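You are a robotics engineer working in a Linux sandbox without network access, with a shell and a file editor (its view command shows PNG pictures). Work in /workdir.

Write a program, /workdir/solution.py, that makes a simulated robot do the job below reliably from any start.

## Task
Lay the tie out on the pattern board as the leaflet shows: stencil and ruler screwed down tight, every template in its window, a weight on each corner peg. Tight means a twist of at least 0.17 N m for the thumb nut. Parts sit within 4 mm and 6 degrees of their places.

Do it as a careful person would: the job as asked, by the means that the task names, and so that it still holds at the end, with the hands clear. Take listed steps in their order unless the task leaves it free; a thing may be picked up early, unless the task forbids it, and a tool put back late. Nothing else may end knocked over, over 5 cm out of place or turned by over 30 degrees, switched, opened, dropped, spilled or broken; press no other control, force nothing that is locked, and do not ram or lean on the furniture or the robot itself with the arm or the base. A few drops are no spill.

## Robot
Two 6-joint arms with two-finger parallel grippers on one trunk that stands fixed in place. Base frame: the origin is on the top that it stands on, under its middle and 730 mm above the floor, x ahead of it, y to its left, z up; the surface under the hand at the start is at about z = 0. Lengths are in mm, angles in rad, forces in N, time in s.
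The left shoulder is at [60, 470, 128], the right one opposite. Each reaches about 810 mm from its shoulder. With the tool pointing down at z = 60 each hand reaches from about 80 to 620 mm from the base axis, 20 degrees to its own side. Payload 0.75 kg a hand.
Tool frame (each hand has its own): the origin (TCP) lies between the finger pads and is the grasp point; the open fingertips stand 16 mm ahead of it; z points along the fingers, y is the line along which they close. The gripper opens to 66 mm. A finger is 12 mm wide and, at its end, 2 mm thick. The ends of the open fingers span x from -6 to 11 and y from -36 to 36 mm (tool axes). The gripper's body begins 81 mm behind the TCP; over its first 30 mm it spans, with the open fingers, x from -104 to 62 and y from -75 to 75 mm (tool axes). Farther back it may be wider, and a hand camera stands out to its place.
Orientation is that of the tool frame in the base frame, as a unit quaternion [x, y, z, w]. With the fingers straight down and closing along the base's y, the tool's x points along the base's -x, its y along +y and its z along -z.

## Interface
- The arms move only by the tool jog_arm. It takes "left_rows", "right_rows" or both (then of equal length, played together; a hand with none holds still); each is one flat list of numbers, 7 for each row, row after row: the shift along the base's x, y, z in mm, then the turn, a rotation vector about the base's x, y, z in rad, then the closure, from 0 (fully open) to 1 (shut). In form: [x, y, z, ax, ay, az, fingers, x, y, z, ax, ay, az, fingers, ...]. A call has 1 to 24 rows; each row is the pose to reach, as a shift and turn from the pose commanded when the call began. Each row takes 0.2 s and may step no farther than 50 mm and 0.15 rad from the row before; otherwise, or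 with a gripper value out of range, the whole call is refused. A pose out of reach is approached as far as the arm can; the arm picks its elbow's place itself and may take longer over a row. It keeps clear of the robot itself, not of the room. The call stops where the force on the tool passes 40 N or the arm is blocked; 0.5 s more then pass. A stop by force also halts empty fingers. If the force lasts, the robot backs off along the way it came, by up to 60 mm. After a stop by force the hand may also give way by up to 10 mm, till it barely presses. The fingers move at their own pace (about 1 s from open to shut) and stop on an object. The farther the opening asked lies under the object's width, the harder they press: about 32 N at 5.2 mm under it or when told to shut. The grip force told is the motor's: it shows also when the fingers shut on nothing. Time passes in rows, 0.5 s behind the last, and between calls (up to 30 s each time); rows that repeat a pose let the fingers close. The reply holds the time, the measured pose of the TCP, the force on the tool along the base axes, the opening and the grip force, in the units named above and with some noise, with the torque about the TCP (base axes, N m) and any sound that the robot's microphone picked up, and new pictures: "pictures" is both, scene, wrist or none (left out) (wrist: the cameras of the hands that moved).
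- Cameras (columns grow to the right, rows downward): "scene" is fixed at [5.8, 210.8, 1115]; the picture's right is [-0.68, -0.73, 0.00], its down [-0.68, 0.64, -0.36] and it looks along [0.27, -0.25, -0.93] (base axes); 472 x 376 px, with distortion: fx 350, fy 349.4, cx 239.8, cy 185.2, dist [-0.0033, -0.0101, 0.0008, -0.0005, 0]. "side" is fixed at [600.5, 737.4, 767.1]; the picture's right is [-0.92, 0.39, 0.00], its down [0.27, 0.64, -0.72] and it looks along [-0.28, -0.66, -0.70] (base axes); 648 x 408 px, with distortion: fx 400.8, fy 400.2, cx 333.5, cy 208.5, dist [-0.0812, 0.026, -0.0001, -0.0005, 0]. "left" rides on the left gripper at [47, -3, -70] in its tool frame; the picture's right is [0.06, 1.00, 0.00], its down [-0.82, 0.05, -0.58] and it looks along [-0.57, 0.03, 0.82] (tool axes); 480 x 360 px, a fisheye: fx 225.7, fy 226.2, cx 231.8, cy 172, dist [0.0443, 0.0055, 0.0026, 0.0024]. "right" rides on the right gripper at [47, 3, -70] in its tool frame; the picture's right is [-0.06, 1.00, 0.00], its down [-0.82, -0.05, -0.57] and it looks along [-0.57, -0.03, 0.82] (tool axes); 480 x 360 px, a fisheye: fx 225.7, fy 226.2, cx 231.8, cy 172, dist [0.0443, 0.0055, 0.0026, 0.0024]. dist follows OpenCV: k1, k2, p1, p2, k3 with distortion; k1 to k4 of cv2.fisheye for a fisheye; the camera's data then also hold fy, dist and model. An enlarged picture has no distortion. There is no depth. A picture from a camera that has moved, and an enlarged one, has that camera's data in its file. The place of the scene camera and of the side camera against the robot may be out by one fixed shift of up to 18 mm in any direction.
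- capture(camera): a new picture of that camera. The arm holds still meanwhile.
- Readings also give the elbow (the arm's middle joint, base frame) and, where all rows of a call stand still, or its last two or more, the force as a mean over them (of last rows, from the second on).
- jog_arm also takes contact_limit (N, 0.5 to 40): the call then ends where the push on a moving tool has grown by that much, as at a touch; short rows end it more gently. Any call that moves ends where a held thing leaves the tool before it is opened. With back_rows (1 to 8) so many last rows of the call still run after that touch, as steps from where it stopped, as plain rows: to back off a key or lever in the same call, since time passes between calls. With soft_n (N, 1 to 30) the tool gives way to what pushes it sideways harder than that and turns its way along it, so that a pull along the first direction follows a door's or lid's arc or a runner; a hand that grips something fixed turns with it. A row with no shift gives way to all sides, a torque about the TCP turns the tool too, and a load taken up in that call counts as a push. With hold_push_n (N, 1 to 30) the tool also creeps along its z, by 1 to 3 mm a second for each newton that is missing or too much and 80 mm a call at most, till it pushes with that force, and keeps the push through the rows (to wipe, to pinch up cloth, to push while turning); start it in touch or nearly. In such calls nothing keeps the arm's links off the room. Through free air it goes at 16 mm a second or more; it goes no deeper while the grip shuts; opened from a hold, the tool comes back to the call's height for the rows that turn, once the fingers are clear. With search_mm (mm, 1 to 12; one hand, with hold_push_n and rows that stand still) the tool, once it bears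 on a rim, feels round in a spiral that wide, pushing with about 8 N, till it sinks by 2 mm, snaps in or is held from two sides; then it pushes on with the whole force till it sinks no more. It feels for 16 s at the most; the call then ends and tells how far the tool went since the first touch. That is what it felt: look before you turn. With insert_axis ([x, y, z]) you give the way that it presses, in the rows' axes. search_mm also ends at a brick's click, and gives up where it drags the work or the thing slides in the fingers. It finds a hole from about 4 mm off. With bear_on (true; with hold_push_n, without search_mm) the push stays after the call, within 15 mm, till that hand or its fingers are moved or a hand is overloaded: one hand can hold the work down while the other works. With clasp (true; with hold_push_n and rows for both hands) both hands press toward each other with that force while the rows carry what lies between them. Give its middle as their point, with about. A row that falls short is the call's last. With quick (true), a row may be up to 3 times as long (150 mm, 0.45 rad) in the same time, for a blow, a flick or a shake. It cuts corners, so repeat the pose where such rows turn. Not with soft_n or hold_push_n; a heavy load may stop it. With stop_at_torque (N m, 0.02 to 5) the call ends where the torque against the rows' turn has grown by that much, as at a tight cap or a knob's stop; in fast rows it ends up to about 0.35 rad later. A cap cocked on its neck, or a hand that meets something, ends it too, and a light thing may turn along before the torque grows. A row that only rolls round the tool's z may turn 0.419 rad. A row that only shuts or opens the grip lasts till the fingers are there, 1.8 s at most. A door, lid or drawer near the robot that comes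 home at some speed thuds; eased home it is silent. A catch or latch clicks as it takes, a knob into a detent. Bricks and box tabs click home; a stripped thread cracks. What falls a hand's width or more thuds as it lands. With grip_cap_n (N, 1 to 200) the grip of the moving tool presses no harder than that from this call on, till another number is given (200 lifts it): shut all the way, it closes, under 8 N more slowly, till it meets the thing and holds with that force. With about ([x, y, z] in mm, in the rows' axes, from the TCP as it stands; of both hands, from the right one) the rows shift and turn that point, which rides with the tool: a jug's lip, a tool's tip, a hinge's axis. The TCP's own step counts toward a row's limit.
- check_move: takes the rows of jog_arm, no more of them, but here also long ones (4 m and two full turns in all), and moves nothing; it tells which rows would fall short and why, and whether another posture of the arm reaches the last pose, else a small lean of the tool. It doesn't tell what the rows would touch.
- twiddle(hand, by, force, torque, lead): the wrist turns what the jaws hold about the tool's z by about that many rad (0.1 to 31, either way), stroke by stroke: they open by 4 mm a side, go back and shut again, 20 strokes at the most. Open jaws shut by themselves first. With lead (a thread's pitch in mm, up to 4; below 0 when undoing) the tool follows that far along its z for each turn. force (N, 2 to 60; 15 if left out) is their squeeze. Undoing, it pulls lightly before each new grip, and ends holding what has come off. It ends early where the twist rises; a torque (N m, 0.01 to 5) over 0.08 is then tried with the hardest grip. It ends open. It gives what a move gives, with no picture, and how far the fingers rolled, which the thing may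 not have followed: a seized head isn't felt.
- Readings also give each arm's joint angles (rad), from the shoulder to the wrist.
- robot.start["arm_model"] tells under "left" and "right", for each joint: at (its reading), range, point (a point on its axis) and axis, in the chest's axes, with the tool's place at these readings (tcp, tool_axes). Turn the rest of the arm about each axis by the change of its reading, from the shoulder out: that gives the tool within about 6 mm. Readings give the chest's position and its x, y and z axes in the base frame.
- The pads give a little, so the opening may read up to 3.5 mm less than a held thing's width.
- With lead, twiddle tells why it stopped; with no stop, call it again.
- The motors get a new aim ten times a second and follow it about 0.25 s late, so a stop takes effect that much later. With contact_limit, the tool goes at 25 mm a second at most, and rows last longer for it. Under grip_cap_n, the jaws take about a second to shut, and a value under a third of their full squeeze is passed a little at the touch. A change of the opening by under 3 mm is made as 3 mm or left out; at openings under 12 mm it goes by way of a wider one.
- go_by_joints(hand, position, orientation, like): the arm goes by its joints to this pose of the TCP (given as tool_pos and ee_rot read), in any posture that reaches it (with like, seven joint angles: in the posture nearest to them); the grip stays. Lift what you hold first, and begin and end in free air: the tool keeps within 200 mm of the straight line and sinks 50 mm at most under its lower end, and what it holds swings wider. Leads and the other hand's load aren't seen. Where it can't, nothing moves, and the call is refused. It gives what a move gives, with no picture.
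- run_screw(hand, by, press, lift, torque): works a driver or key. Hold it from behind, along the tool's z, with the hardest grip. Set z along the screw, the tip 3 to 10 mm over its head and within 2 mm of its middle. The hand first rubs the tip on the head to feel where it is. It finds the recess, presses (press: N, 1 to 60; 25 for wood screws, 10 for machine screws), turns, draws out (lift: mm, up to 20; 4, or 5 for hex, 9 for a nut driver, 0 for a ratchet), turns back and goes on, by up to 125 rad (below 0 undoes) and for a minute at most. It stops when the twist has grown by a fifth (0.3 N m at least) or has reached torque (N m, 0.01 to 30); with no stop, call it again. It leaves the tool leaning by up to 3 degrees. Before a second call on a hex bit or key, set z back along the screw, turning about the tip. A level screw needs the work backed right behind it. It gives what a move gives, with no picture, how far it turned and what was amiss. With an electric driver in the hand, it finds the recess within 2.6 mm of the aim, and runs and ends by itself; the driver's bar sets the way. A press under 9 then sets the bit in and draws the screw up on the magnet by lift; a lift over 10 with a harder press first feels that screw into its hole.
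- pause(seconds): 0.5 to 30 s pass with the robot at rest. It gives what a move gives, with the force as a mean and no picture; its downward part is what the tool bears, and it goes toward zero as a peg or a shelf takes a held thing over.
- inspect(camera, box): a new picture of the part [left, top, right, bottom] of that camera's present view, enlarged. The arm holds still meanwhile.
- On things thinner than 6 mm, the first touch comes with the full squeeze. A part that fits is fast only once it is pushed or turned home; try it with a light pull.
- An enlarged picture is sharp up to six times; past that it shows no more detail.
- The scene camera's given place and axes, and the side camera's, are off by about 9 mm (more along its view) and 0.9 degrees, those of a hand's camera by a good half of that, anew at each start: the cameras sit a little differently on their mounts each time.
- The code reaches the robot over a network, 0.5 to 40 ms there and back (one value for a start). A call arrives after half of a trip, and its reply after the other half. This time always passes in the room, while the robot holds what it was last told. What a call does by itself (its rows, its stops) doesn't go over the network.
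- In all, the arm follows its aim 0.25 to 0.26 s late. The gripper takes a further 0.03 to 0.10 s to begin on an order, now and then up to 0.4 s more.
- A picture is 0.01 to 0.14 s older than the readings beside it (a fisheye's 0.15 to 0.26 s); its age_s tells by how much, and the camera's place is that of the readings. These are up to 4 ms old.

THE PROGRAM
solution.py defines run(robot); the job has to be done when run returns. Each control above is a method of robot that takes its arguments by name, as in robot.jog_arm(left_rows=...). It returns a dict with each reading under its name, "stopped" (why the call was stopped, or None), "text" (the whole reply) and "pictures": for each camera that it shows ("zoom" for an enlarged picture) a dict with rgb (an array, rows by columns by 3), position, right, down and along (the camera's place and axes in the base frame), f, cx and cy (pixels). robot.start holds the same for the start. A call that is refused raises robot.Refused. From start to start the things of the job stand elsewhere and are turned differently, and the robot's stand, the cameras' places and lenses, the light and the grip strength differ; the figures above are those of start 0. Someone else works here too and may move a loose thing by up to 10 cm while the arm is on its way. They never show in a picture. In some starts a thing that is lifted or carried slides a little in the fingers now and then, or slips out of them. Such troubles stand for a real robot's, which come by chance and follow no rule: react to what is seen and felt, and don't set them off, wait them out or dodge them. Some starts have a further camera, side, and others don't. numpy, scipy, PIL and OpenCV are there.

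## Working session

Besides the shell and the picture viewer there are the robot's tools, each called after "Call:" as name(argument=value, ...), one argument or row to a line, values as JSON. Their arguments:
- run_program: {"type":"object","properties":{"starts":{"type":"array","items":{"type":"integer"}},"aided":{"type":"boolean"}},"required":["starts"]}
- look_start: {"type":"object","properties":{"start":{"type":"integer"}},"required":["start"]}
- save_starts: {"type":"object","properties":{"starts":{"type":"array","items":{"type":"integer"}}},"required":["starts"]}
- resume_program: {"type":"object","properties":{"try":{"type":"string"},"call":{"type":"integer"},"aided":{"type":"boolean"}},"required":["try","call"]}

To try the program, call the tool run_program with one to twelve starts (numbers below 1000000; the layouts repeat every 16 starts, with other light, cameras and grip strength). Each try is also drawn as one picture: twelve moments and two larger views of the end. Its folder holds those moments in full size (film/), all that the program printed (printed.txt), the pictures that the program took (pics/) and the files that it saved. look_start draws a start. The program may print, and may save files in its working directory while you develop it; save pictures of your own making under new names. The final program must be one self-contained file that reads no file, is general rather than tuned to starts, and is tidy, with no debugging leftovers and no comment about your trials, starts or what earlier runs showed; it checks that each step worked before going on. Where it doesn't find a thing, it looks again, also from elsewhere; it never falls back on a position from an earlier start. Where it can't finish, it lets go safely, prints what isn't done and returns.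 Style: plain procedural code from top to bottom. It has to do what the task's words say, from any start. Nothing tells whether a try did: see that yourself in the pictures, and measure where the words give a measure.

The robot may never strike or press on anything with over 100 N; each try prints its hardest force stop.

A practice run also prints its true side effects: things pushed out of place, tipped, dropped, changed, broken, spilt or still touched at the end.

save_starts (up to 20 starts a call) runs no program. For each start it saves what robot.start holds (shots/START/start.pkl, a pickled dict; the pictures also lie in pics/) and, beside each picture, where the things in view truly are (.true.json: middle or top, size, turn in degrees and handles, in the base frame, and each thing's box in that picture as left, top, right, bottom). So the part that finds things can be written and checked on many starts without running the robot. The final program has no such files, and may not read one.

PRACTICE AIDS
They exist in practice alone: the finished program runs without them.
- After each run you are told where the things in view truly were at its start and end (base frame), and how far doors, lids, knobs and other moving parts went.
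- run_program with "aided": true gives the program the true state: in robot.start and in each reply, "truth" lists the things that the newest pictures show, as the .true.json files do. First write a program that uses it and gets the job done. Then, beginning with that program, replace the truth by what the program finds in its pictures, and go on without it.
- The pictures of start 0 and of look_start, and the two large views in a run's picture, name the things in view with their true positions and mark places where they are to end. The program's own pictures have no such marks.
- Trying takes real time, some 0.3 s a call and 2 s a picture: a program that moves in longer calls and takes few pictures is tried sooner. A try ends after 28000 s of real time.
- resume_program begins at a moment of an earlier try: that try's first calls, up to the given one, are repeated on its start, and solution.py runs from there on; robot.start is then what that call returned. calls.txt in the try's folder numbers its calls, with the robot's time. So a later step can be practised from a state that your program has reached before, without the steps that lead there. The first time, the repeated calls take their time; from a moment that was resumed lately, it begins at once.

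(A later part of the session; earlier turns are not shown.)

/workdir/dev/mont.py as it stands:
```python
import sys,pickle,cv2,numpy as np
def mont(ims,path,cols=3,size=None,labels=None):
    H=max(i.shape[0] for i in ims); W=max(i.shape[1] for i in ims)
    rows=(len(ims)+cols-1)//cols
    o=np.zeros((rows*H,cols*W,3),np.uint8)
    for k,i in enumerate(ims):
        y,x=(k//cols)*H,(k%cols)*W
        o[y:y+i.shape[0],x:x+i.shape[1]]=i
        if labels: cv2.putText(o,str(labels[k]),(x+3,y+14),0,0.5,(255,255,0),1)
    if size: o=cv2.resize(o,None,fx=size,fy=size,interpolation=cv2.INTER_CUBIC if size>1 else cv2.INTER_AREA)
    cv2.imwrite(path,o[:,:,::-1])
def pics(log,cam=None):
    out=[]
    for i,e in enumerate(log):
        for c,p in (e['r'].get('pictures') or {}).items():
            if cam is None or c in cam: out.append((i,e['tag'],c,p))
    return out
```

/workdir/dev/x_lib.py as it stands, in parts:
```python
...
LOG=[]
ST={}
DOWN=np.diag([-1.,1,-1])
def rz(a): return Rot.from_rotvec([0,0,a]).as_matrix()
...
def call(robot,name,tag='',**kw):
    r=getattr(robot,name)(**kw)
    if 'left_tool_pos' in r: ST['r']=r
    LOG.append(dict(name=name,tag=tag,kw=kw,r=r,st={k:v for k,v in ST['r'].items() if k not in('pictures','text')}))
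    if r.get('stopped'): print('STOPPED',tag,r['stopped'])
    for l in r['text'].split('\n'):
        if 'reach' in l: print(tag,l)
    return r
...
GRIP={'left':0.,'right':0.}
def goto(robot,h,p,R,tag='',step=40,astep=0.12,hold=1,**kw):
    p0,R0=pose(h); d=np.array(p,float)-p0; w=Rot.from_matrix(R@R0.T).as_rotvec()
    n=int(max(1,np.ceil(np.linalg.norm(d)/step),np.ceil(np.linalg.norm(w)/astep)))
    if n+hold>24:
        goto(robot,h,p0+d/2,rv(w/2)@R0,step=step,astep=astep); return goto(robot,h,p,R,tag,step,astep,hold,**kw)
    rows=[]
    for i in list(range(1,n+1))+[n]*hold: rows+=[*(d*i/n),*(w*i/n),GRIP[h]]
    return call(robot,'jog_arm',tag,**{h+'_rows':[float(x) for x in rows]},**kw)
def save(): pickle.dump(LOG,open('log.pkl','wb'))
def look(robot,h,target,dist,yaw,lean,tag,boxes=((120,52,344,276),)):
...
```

View /workdir/v/a.png

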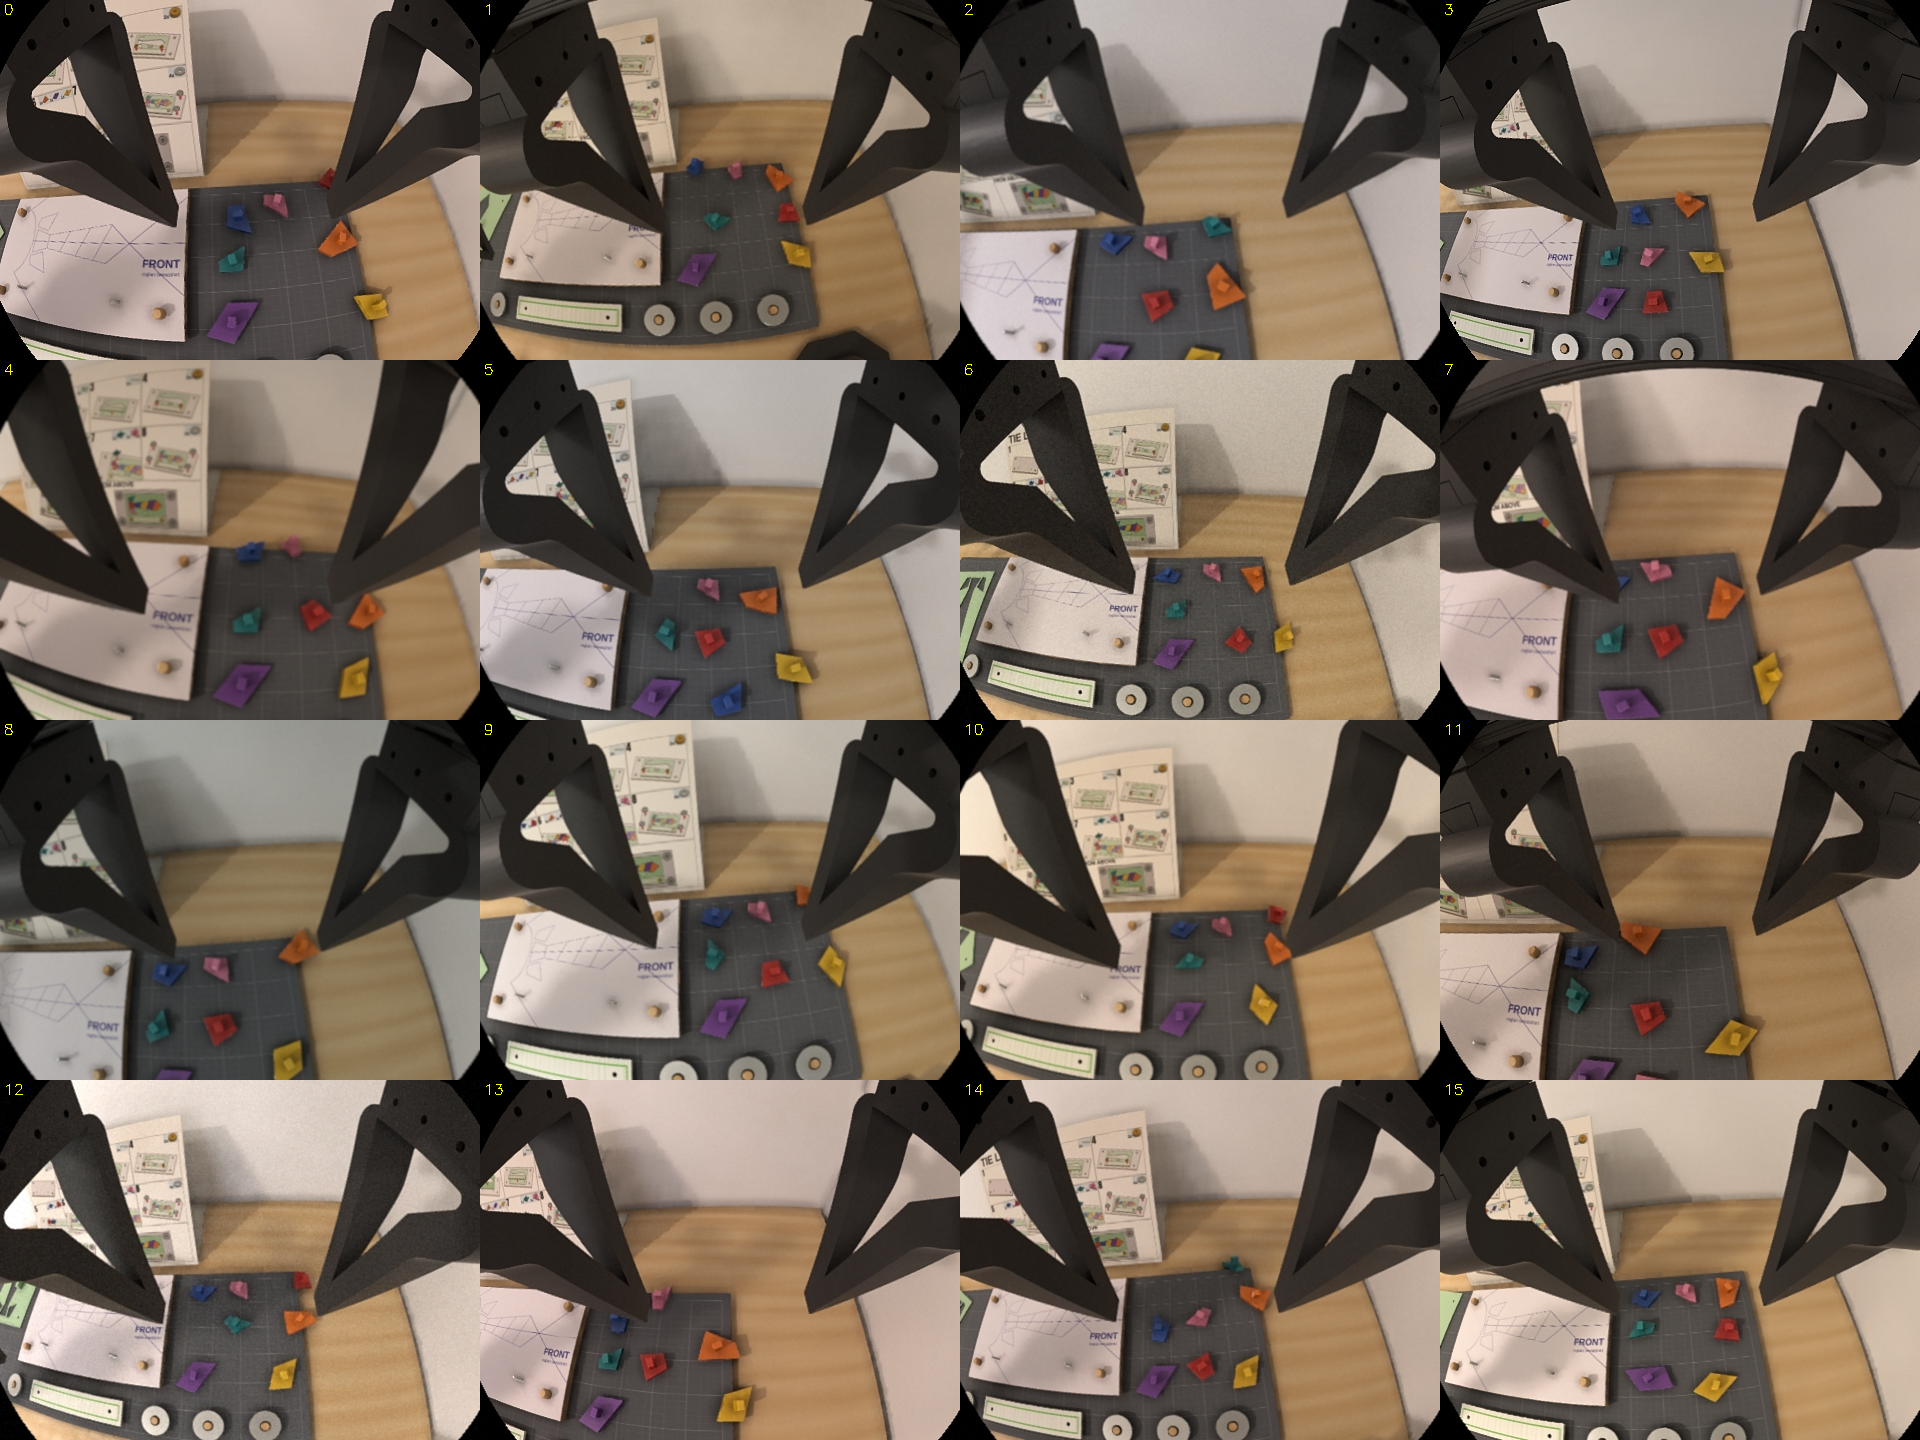

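View /workdir/v/b.png

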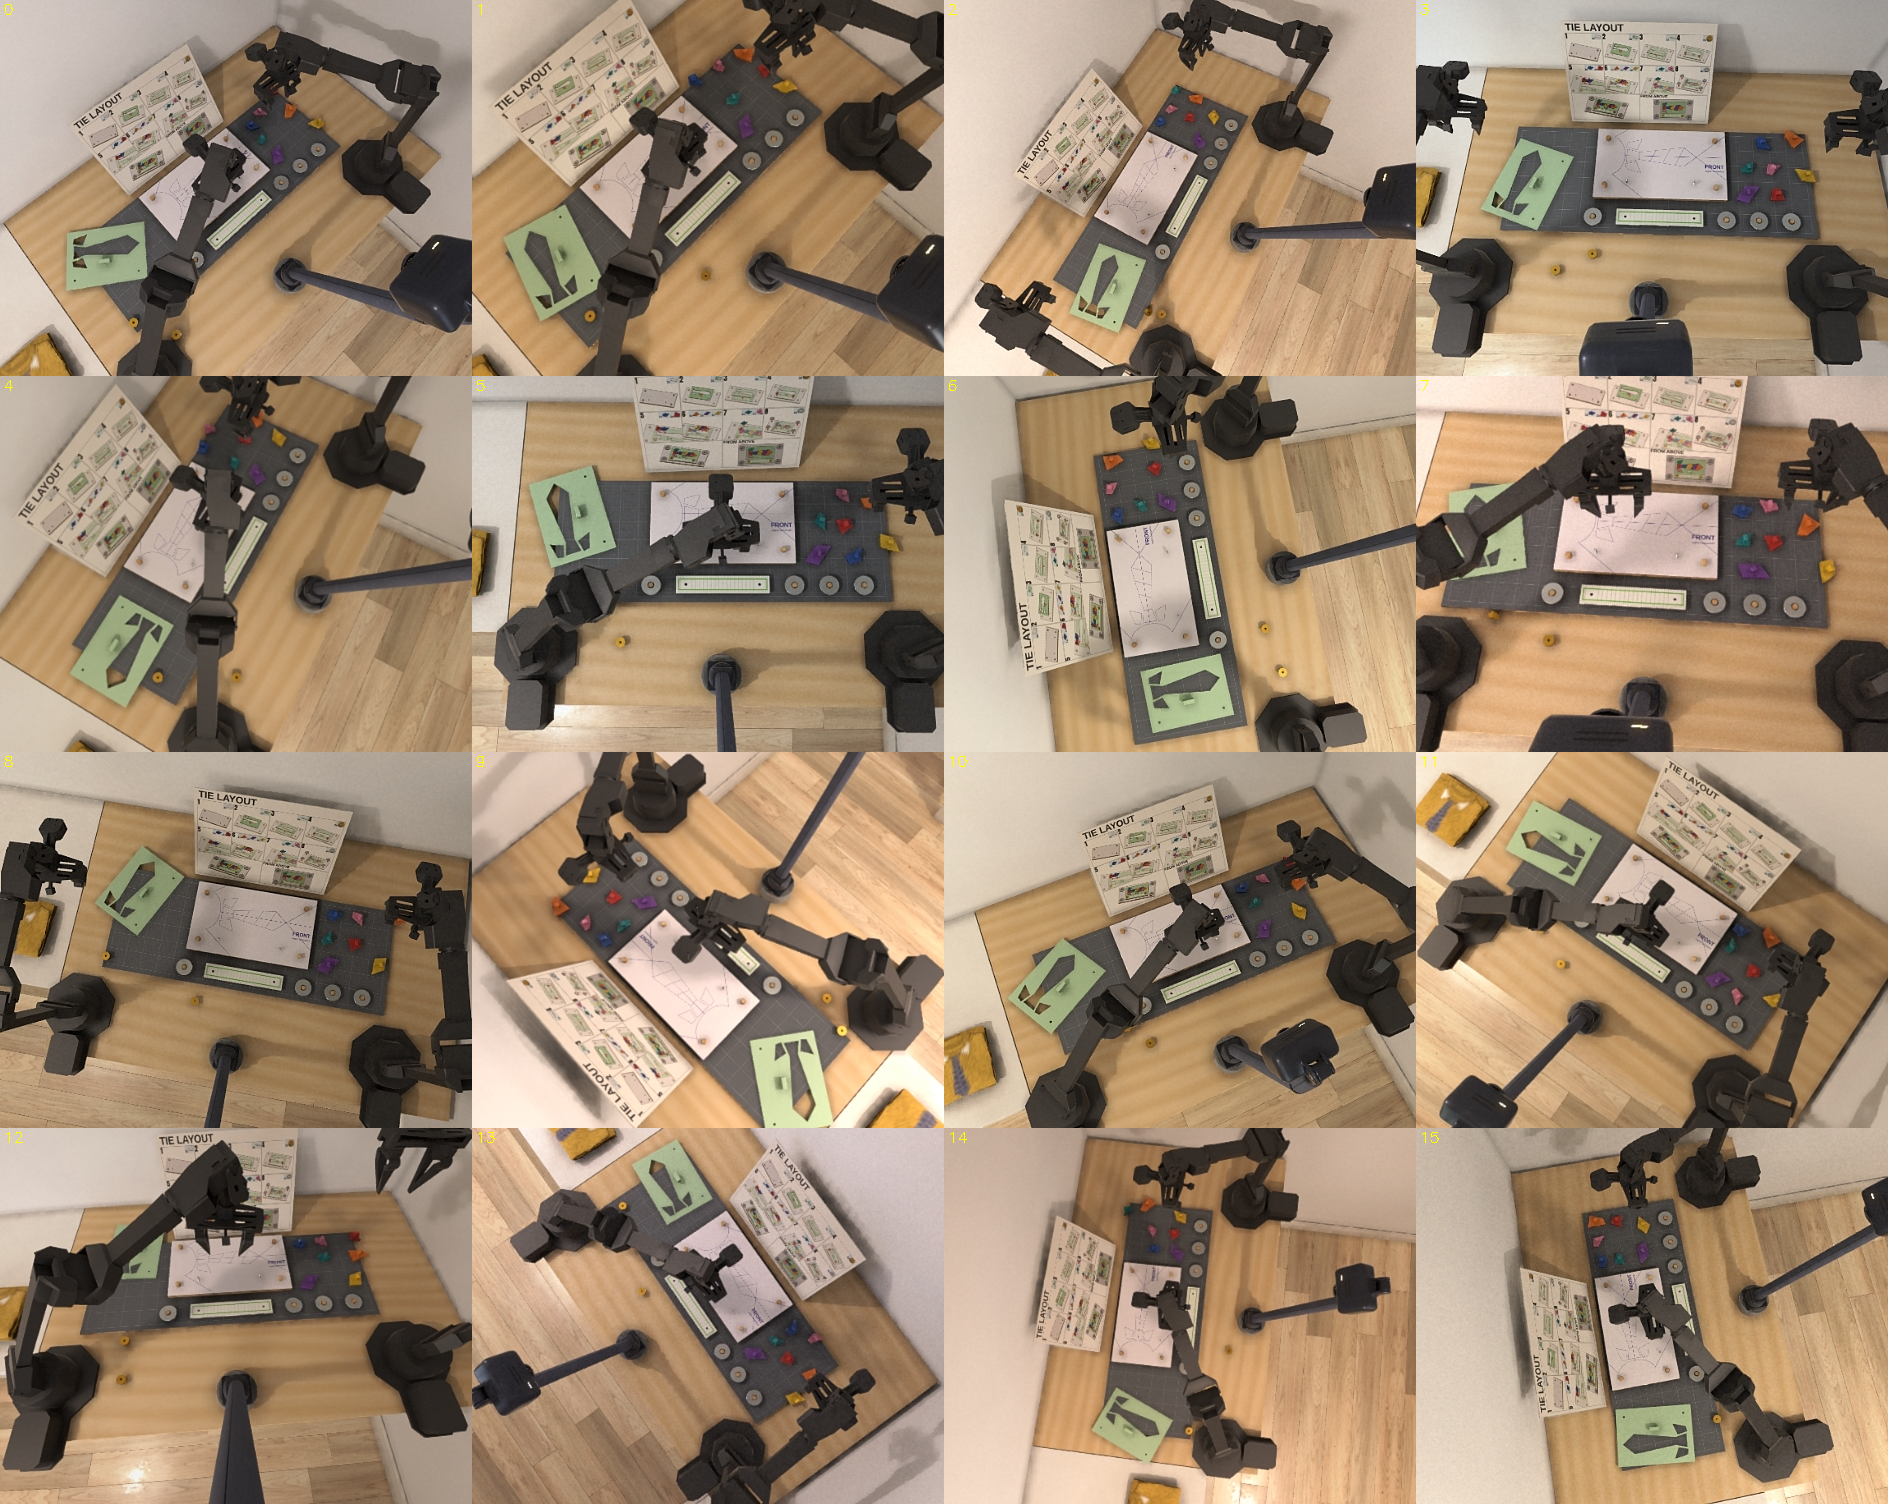

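```bash
cd /workdir; cat > dev/e2.py <<'EOF'
def grip(robot,h,c,tag='grip'):
    GRIP[h]=c
    return call(robot,'jog_arm',tag,**{h+'_rows':[0,0,0,0,0,0,c]*2})
def run(robot):
    ST['r']=robot.start
    LOG.append(dict(name='start',tag='start',kw={},r=robot.start,st=robot.start))
    T={t['name']+str(i):t for i,t in enumerate(robot.start['truth'])}
    b=np.array([t for t in T.values() if t['name']=='pattern board'][0]['centre']); b[2]=21
    # fingers on light ground
    for h,y in(('left',70),('right',-90)):
        s=1 if h=='left' else -1
        goto(robot,h,[300,y,140],rz(-s*0.9)@DOWN)
        goto(robot,h,[330,y,75],rz(-s*0.9)@DOWN)
        for c in (0,0.35,0.7,1.0,0):
            grip(robot,h,c)
            call(robot,'capture','fing',camera=h)
            if c!=0.35: call(robot,'inspect','fing',camera=h,box=[112,90,352,330])
        goto(robot,h,[330,y,140],rz(-s*0.9)@DOWN)
        look(robot,h,b+[0,0,0],400,-s*1.2,-0.3,'board',boxes=((110,50,354,294),))
        look(robot,h,b+[20,s*60,0],230,-s*1.2,-0.3,'board',boxes=((130,70,334,274),))
        look(robot,h,b+[-20,s*110,0],230,-s*0.3,-0.2,'board',boxes=((130,70,334,274),))
        goto(robot,h,[330,s*420,200],DOWN)
    for k,t in T.items():
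        if 'stencil' in k:
            c=np.array(t['centre']); 
            look(robot,'left',c,330,0,-0.5,'stencil',boxes=((120,60,344,284),(150,90,250,190),(230,90,330,190),(150,160,250,260),(230,160,330,260)))
            look(robot,'left',c,260,-0.8,0.2,'stencil',boxes=((110,50,354,294),))
            goto(robot,'left',[330,420,200],DOWN)
        if 'template' in k:
            c=np.array(t['centre']); 
            look(robot,'right',c,180,0.3,-0.4,k,boxes=((182,122,282,222),))
            look(robot,'right',c,180,1.0,0.2,k,boxes=((182,122,282,222),))
    save()
EOF
cat dev/x_lib.py dev/e2.py > solution.py
```

```text
(no output)
```

Call:
run_program(
  starts=[3],
  aided=true,
)

```text
start 3: the program ran to its end; ended at 97 s after 129 calls; force stops 0; side effects: none; picture: runs/005_start3/film.png
truly, at the start (base frame, mm): pattern board middle [394.0, -26.0, 28.0], turned -90.0 degrees; tie stencil middle [330.0, 355.0, 21.0], turned -19.0 degrees; guide ruler middle [229.0, -25.0, 20.0], turned -90.0 degrees; knot template middle [307.0, -359.0, 21.0], turned 2.0 degrees; upper blade template middle [469.0, -330.0, 21.0], turned -165.0 degrees; middle blade template middle [369.0, -450.0, 21.0], turned 17.0 degrees; lower blade template middle [307.0, -275.0, 21.0], turned -100.0 degrees; tip template middle [487.0, -428.0, 21.0], turned 170.0 degrees; collar template middle [387.0, -353.0, 21.0], turned -28.0 degrees; collar template middle [387.0, -281.0, 21.0], turned -75.0 degrees; pattern weight middle [228.0, 160.0, 20.0], turned -90.0 degrees; pattern weight middle [225.0, -210.0, 20.0], turned -90.0 degrees; pattern weight middle [225.0, -300.0, 20.0], turned -90.0 degrees; pattern weight middle [224.0, -390.0, 20.0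], turned -90.0 degrees; thumb nut middle [80.0, 249.0, 8.0], turned 140.0 degrees; thumb nut middle [125.0, 155.0, 8.0], turned -111.0 degrees
truly, at the end (base frame, mm): pattern board middle [394.0, -26.0, 28.0], turned -90.0 degrees; tie stencil middle [330.0, 355.0, 21.0], turned -19.0 degrees; guide ruler middle [229.0, -25.0, 20.0], turned -90.0 degrees; knot template middle [307.0, -359.0, 21.0], turned 2.0 degrees; upper blade template middle [469.0, -330.0, 21.0], turned -165.0 degrees; middle blade template middle [369.0, -450.0, 21.0], turned 17.0 degrees; lower blade template middle [307.0, -275.0, 21.0], turned -100.0 degrees; tip template middle [487.0, -428.0, 21.0], turned 170.0 degrees; collar template middle [387.0, -353.0, 21.0], turned -28.0 degrees; collar template middle [387.0, -281.0, 21.0], turned -75.0 degrees; pattern weight middle [228.0, 160.0, 20.0], turned -90.0 degrees; pattern weight middle [225.0, -210.0, 20.0], turned -90.0 degrees; pattern weight middle [225.0, -300.0, 20.0], turned -90.0 degrees; pattern weight middle [224.0, -390.0, 20.0], turned -90.0 degrees; thumb nut middle [80.0, 249.0, 8.0], turned 140.0 degrees; thumb nut middle [125.0, 155.0, 8.0], turned -111.0 degrees
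board left hand out of reach, approached as far as the arm can: row 3 (row 3: joint 5 at its end (1 is at the shoulder); short by 20.0 mm and 0.035 rad)
board left hand out of reach, approached as far as the arm can: row 1 (row 1: joint 5 at its end (1 is at the shoulder); short by 30.0 mm and 0.087 rad)
board [359.  64. 321.] [354.3  52.2 229. ]
board left hand out of reach, approached as far as the arm can: row 2 (row 2: joint 5 at its end (1 is at the shoulder); short by 19.0 mm and 0.07 rad)
board left hand out of reach, approached as far as the arm can: row 1 (row 1: joint 5 at its end (1 is at the shoulder); short by 8.0 mm and 0.035 rad)
board [398.  76. 159.] [379.   70.8 181.8]
board [318. 101. 154.] [318.5 105.9 154.2]
board right hand out of reach, approached as far as the arm can: row 4 (row 4: joint 5 at its end (1 is at the shoulder); short by 32.0 mm and 0.07 rad)
board right hand out of reach, approached as far as the arm can: row 1 (row 1: joint 5 at its end (1 is at the shoulder); short by 27.0 mm and 0.087 rad)
board [ 359. -116.  321.] [ 351.  -105.   265.7]
board [ 398. -128.  159.] [ 397.6 -131.2  156.3]
board [ 318. -153.  154.] [ 316.7 -153.   154.4]
stencil [302. 355. 265.] [302.5 354.5 264.6]
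stencil [241. 447. 141.] [241.3 447.7 141.1]
knot template3 [ 287. -365.  114.] [ 286.2 -365.   112.7]
knot template3 [ 269. -418.   86.] [ 267.9 -417.    85.5]
upper blade template4 [ 449. -336.  114.] [ 449.8 -336.   114.3]
upper blade template4 [ 431. -389.   86.] [ 430.6 -388.5   86.1]
middle blade template5 [ 349. -456.  114.] [ 348.4 -457.   115.3]
middle blade template5 [ 331. -509.   86.] [ 331.4 -508.8   85.8]
lower blade template6 [ 287. -281.  114.] [ 286.2 -282.1  112.2]
lower blade template6 [ 269. -334.   86.] [ 269.8 -332.7   86.9]
tip template7 [ 467. -434.  114.] [ 467.9 -433.2  114.4]
tip template7 [ 449. -487.   86.] [ 449.5 -490.1   87.2]
collar template8 [ 367. -359.  114.] [ 367.  -355.2  115.9]
collar template8 [ 349. -412.   86.] [ 350.1 -413.3   86.1]
collar template9 [ 367. -287.  114.] [ 365.5 -285.6  113.7]
collar template9 [ 349. -340.   86.] [ 349.2 -339.9   86.7]
```

```bash
cd /workdir; python3 -c "
import sys; sys.path.insert(0,'dev')
from mont import *
L=pickle.load(open('runs/005_start3/log.pkl','rb'))
P=pics(L)
Q=[x for x in P if x[1]=='fing' and x[2]=='zoom'][:3]+[x for x in P if x[1]=='board' and x[2]=='zoom'][3:]
mont([p['rgb'] for i,t,c,p in Q],'v/b.png',3,1.2,[q[0] for q in Q])
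print([(i,t[:6],c) for i,t,c,p in P if c=='zoom'])
print([(e['tag'],e['st']['left_gripper_width'],e['st']['right_gripper_width']) for e in L if e['tag']=='fing'])
"
```

```text
[(5, 'fing', 'zoom'), (10, 'fing', 'zoom'), (13, 'fing', 'zoom'), (16, 'fing', 'zoom'), (21, 'board', 'zoom'), (25, 'board', 'zoom'), (29, 'board', 'zoom'), (35, 'fing', 'zoom'), (40, 'fing', 'zoom'), (43, 'fing', 'zoom'), (46, 'fing', 'zoom'), (51, 'board', 'zoom'), (55, 'board', 'zoom'), (59, 'board', 'zoom'), (64, 'stenci', 'zoom'), (65, 'stenci', 'zoom'), (66, 'stenci', 'zoom'), (67, 'stenci', 'zoom'), (68, 'stenci', 'zoom'), (72, 'stenci', 'zoom'), (77, 'knot t', 'zoom'), (81, 'knot t', 'zoom'), (85, 'upper ', 'zoom'), (89, 'upper ', 'zoom'), (93, 'middle', 'zoom'), (97, 'middle', 'zoom'), (101, 'lower ', 'zoom'), (105, 'lower ', 'zoom'), (109, 'tip te', 'zoom'), (113, 'tip te', 'zoom'), (117, 'collar', 'zoom'), (121, 'collar', 'zoom'), (125, 'collar', 'zoom'), (129, 'collar', 'zoom')]
[('fing', 66.0, 66.0), ('fing', 66.0, 66.0), ('fing', 42.9, 66.0), ('fing', 20.1, 66.0), ('fing', 20.1, 66.0), ('fing', 0.0, 66.0), ('fing', 0.0, 66.0), ('fing', 65.3, 66.0), ('fing', 65.3, 66.0), ('fing', 65.3, 66.0), ('fing', 65.3, 66.0), ('fing', 65.3, 42.9), ('fing', 65.3, 20.1), ('fing', 65.3, 20.1), ('fing', 65.3, 0.0), ('fing', 65.3, 0.0), ('fing', 65.3, 66.0), ('fing', 65.3, 66.0)]
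```

View /workdir/v/b.png

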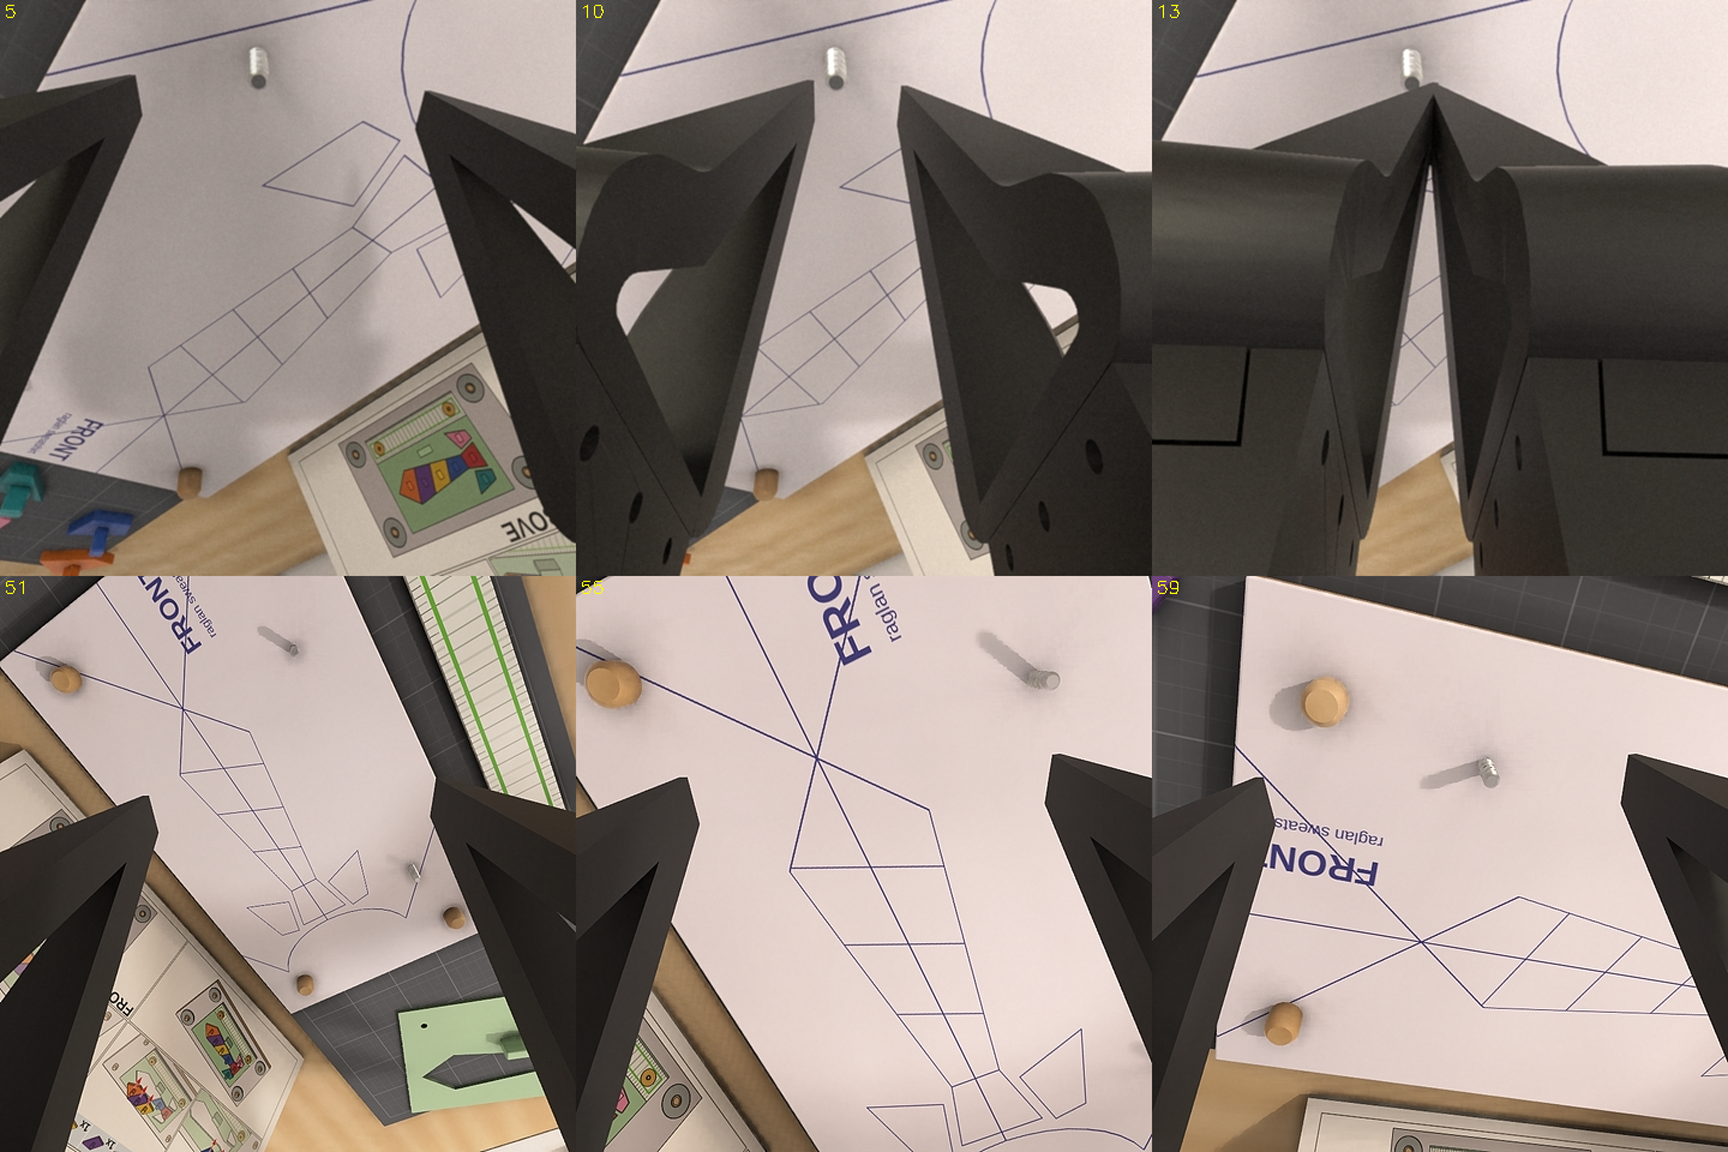

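```bash
cd /workdir; cat > dev/g1.py <<'EOF'
import sys; sys.path.insert(0,'dev')
from mont import *
L=pickle.load(open('runs/005_start3/log.pkl','rb'))
p=L[51]['r']['pictures']['zoom']
def m(x,y): return np.array([x/1.2,(y-576)/1.2,1])
def line(a,b): return np.cross(m(*a),m(*b))
right=line((0,652),(90,576)); near=line((343,576),(436,778)); far=line((0,652),(291,1012)); left=line((291,1012),(462,939))
def X(a,b): c=np.cross(a,b); return c[:2]/c[2]
uv=np.array([X(right,far),X(far,left),X(left,near),X(near,right)])
P=np.array([[110,-190,0],[110,190,0],[-110,190,0],[-110,-190,0.]])
K=np.array([[p['f'],0,p['cx']],[0,p['f'],p['cy']],[0,0,1]])
ok,r,t=cv2.solvePnP(P,uv,K,None)
print(cv2.projectPoints(P,r,t,K,None)[0][:,0]-uv)
R=cv2.Rodrigues(r)[0]; print(-R.T@t, p['position'], R, p['right'],p['down'],p['along'])
s=4
g=np.stack(np.meshgrid(np.arange(200,-200,-1/s),np.arange(120,-120,-1/s)),-1)
Q=np.c_[g[...,1].ravel(),g[...,0].ravel(),np.zeros(g[...,0].size)]
u=cv2.projectPoints(Q,r,t,K,None)[0].reshape(*g.shape).astype(np.float32)
o=cv2.remap(p['rgb'],u[...,0],u[...,1],cv2.INTER_CUBIC)
for v in range(-200,201,20):
    cv2.line(o,((200-v)*s,0),((200-v)*s,12),(255,0,0)); cv2.putText(o,str(v),((200-v)*s,24),0,.45,(255,255,0))
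    cv2.line(o,(0,(120-v)*s),(12,(120-v)*s),(255,0,0)); cv2.putText(o,str(v),(14,(120-v)*s),0,.45,(255,255,0))
cv2.imwrite('v/a.png',o[:,:,::-1])
EOF
python3 dev/g1.py
```

```text
[[-0.31812305  0.49785626]
 [-2.17733039 -0.51403826]
 [ 1.74089412 -0.73886439]
 [ 0.35034638  0.34574444]]
[[-73.18638277]
 [-90.74405314]
 [326.23269257]] [ 331.7 -134.9  342.4] [[-0.85411601  0.51876868 -0.03694461]
 [ 0.4468785   0.76838066  0.45813837]
 [ 0.26605536  0.37479356 -0.88811279]] [-0.8577  0.5137 -0.0185] [0.4556 0.7764 0.4354] [ 0.238   0.3651 -0.9001]
```

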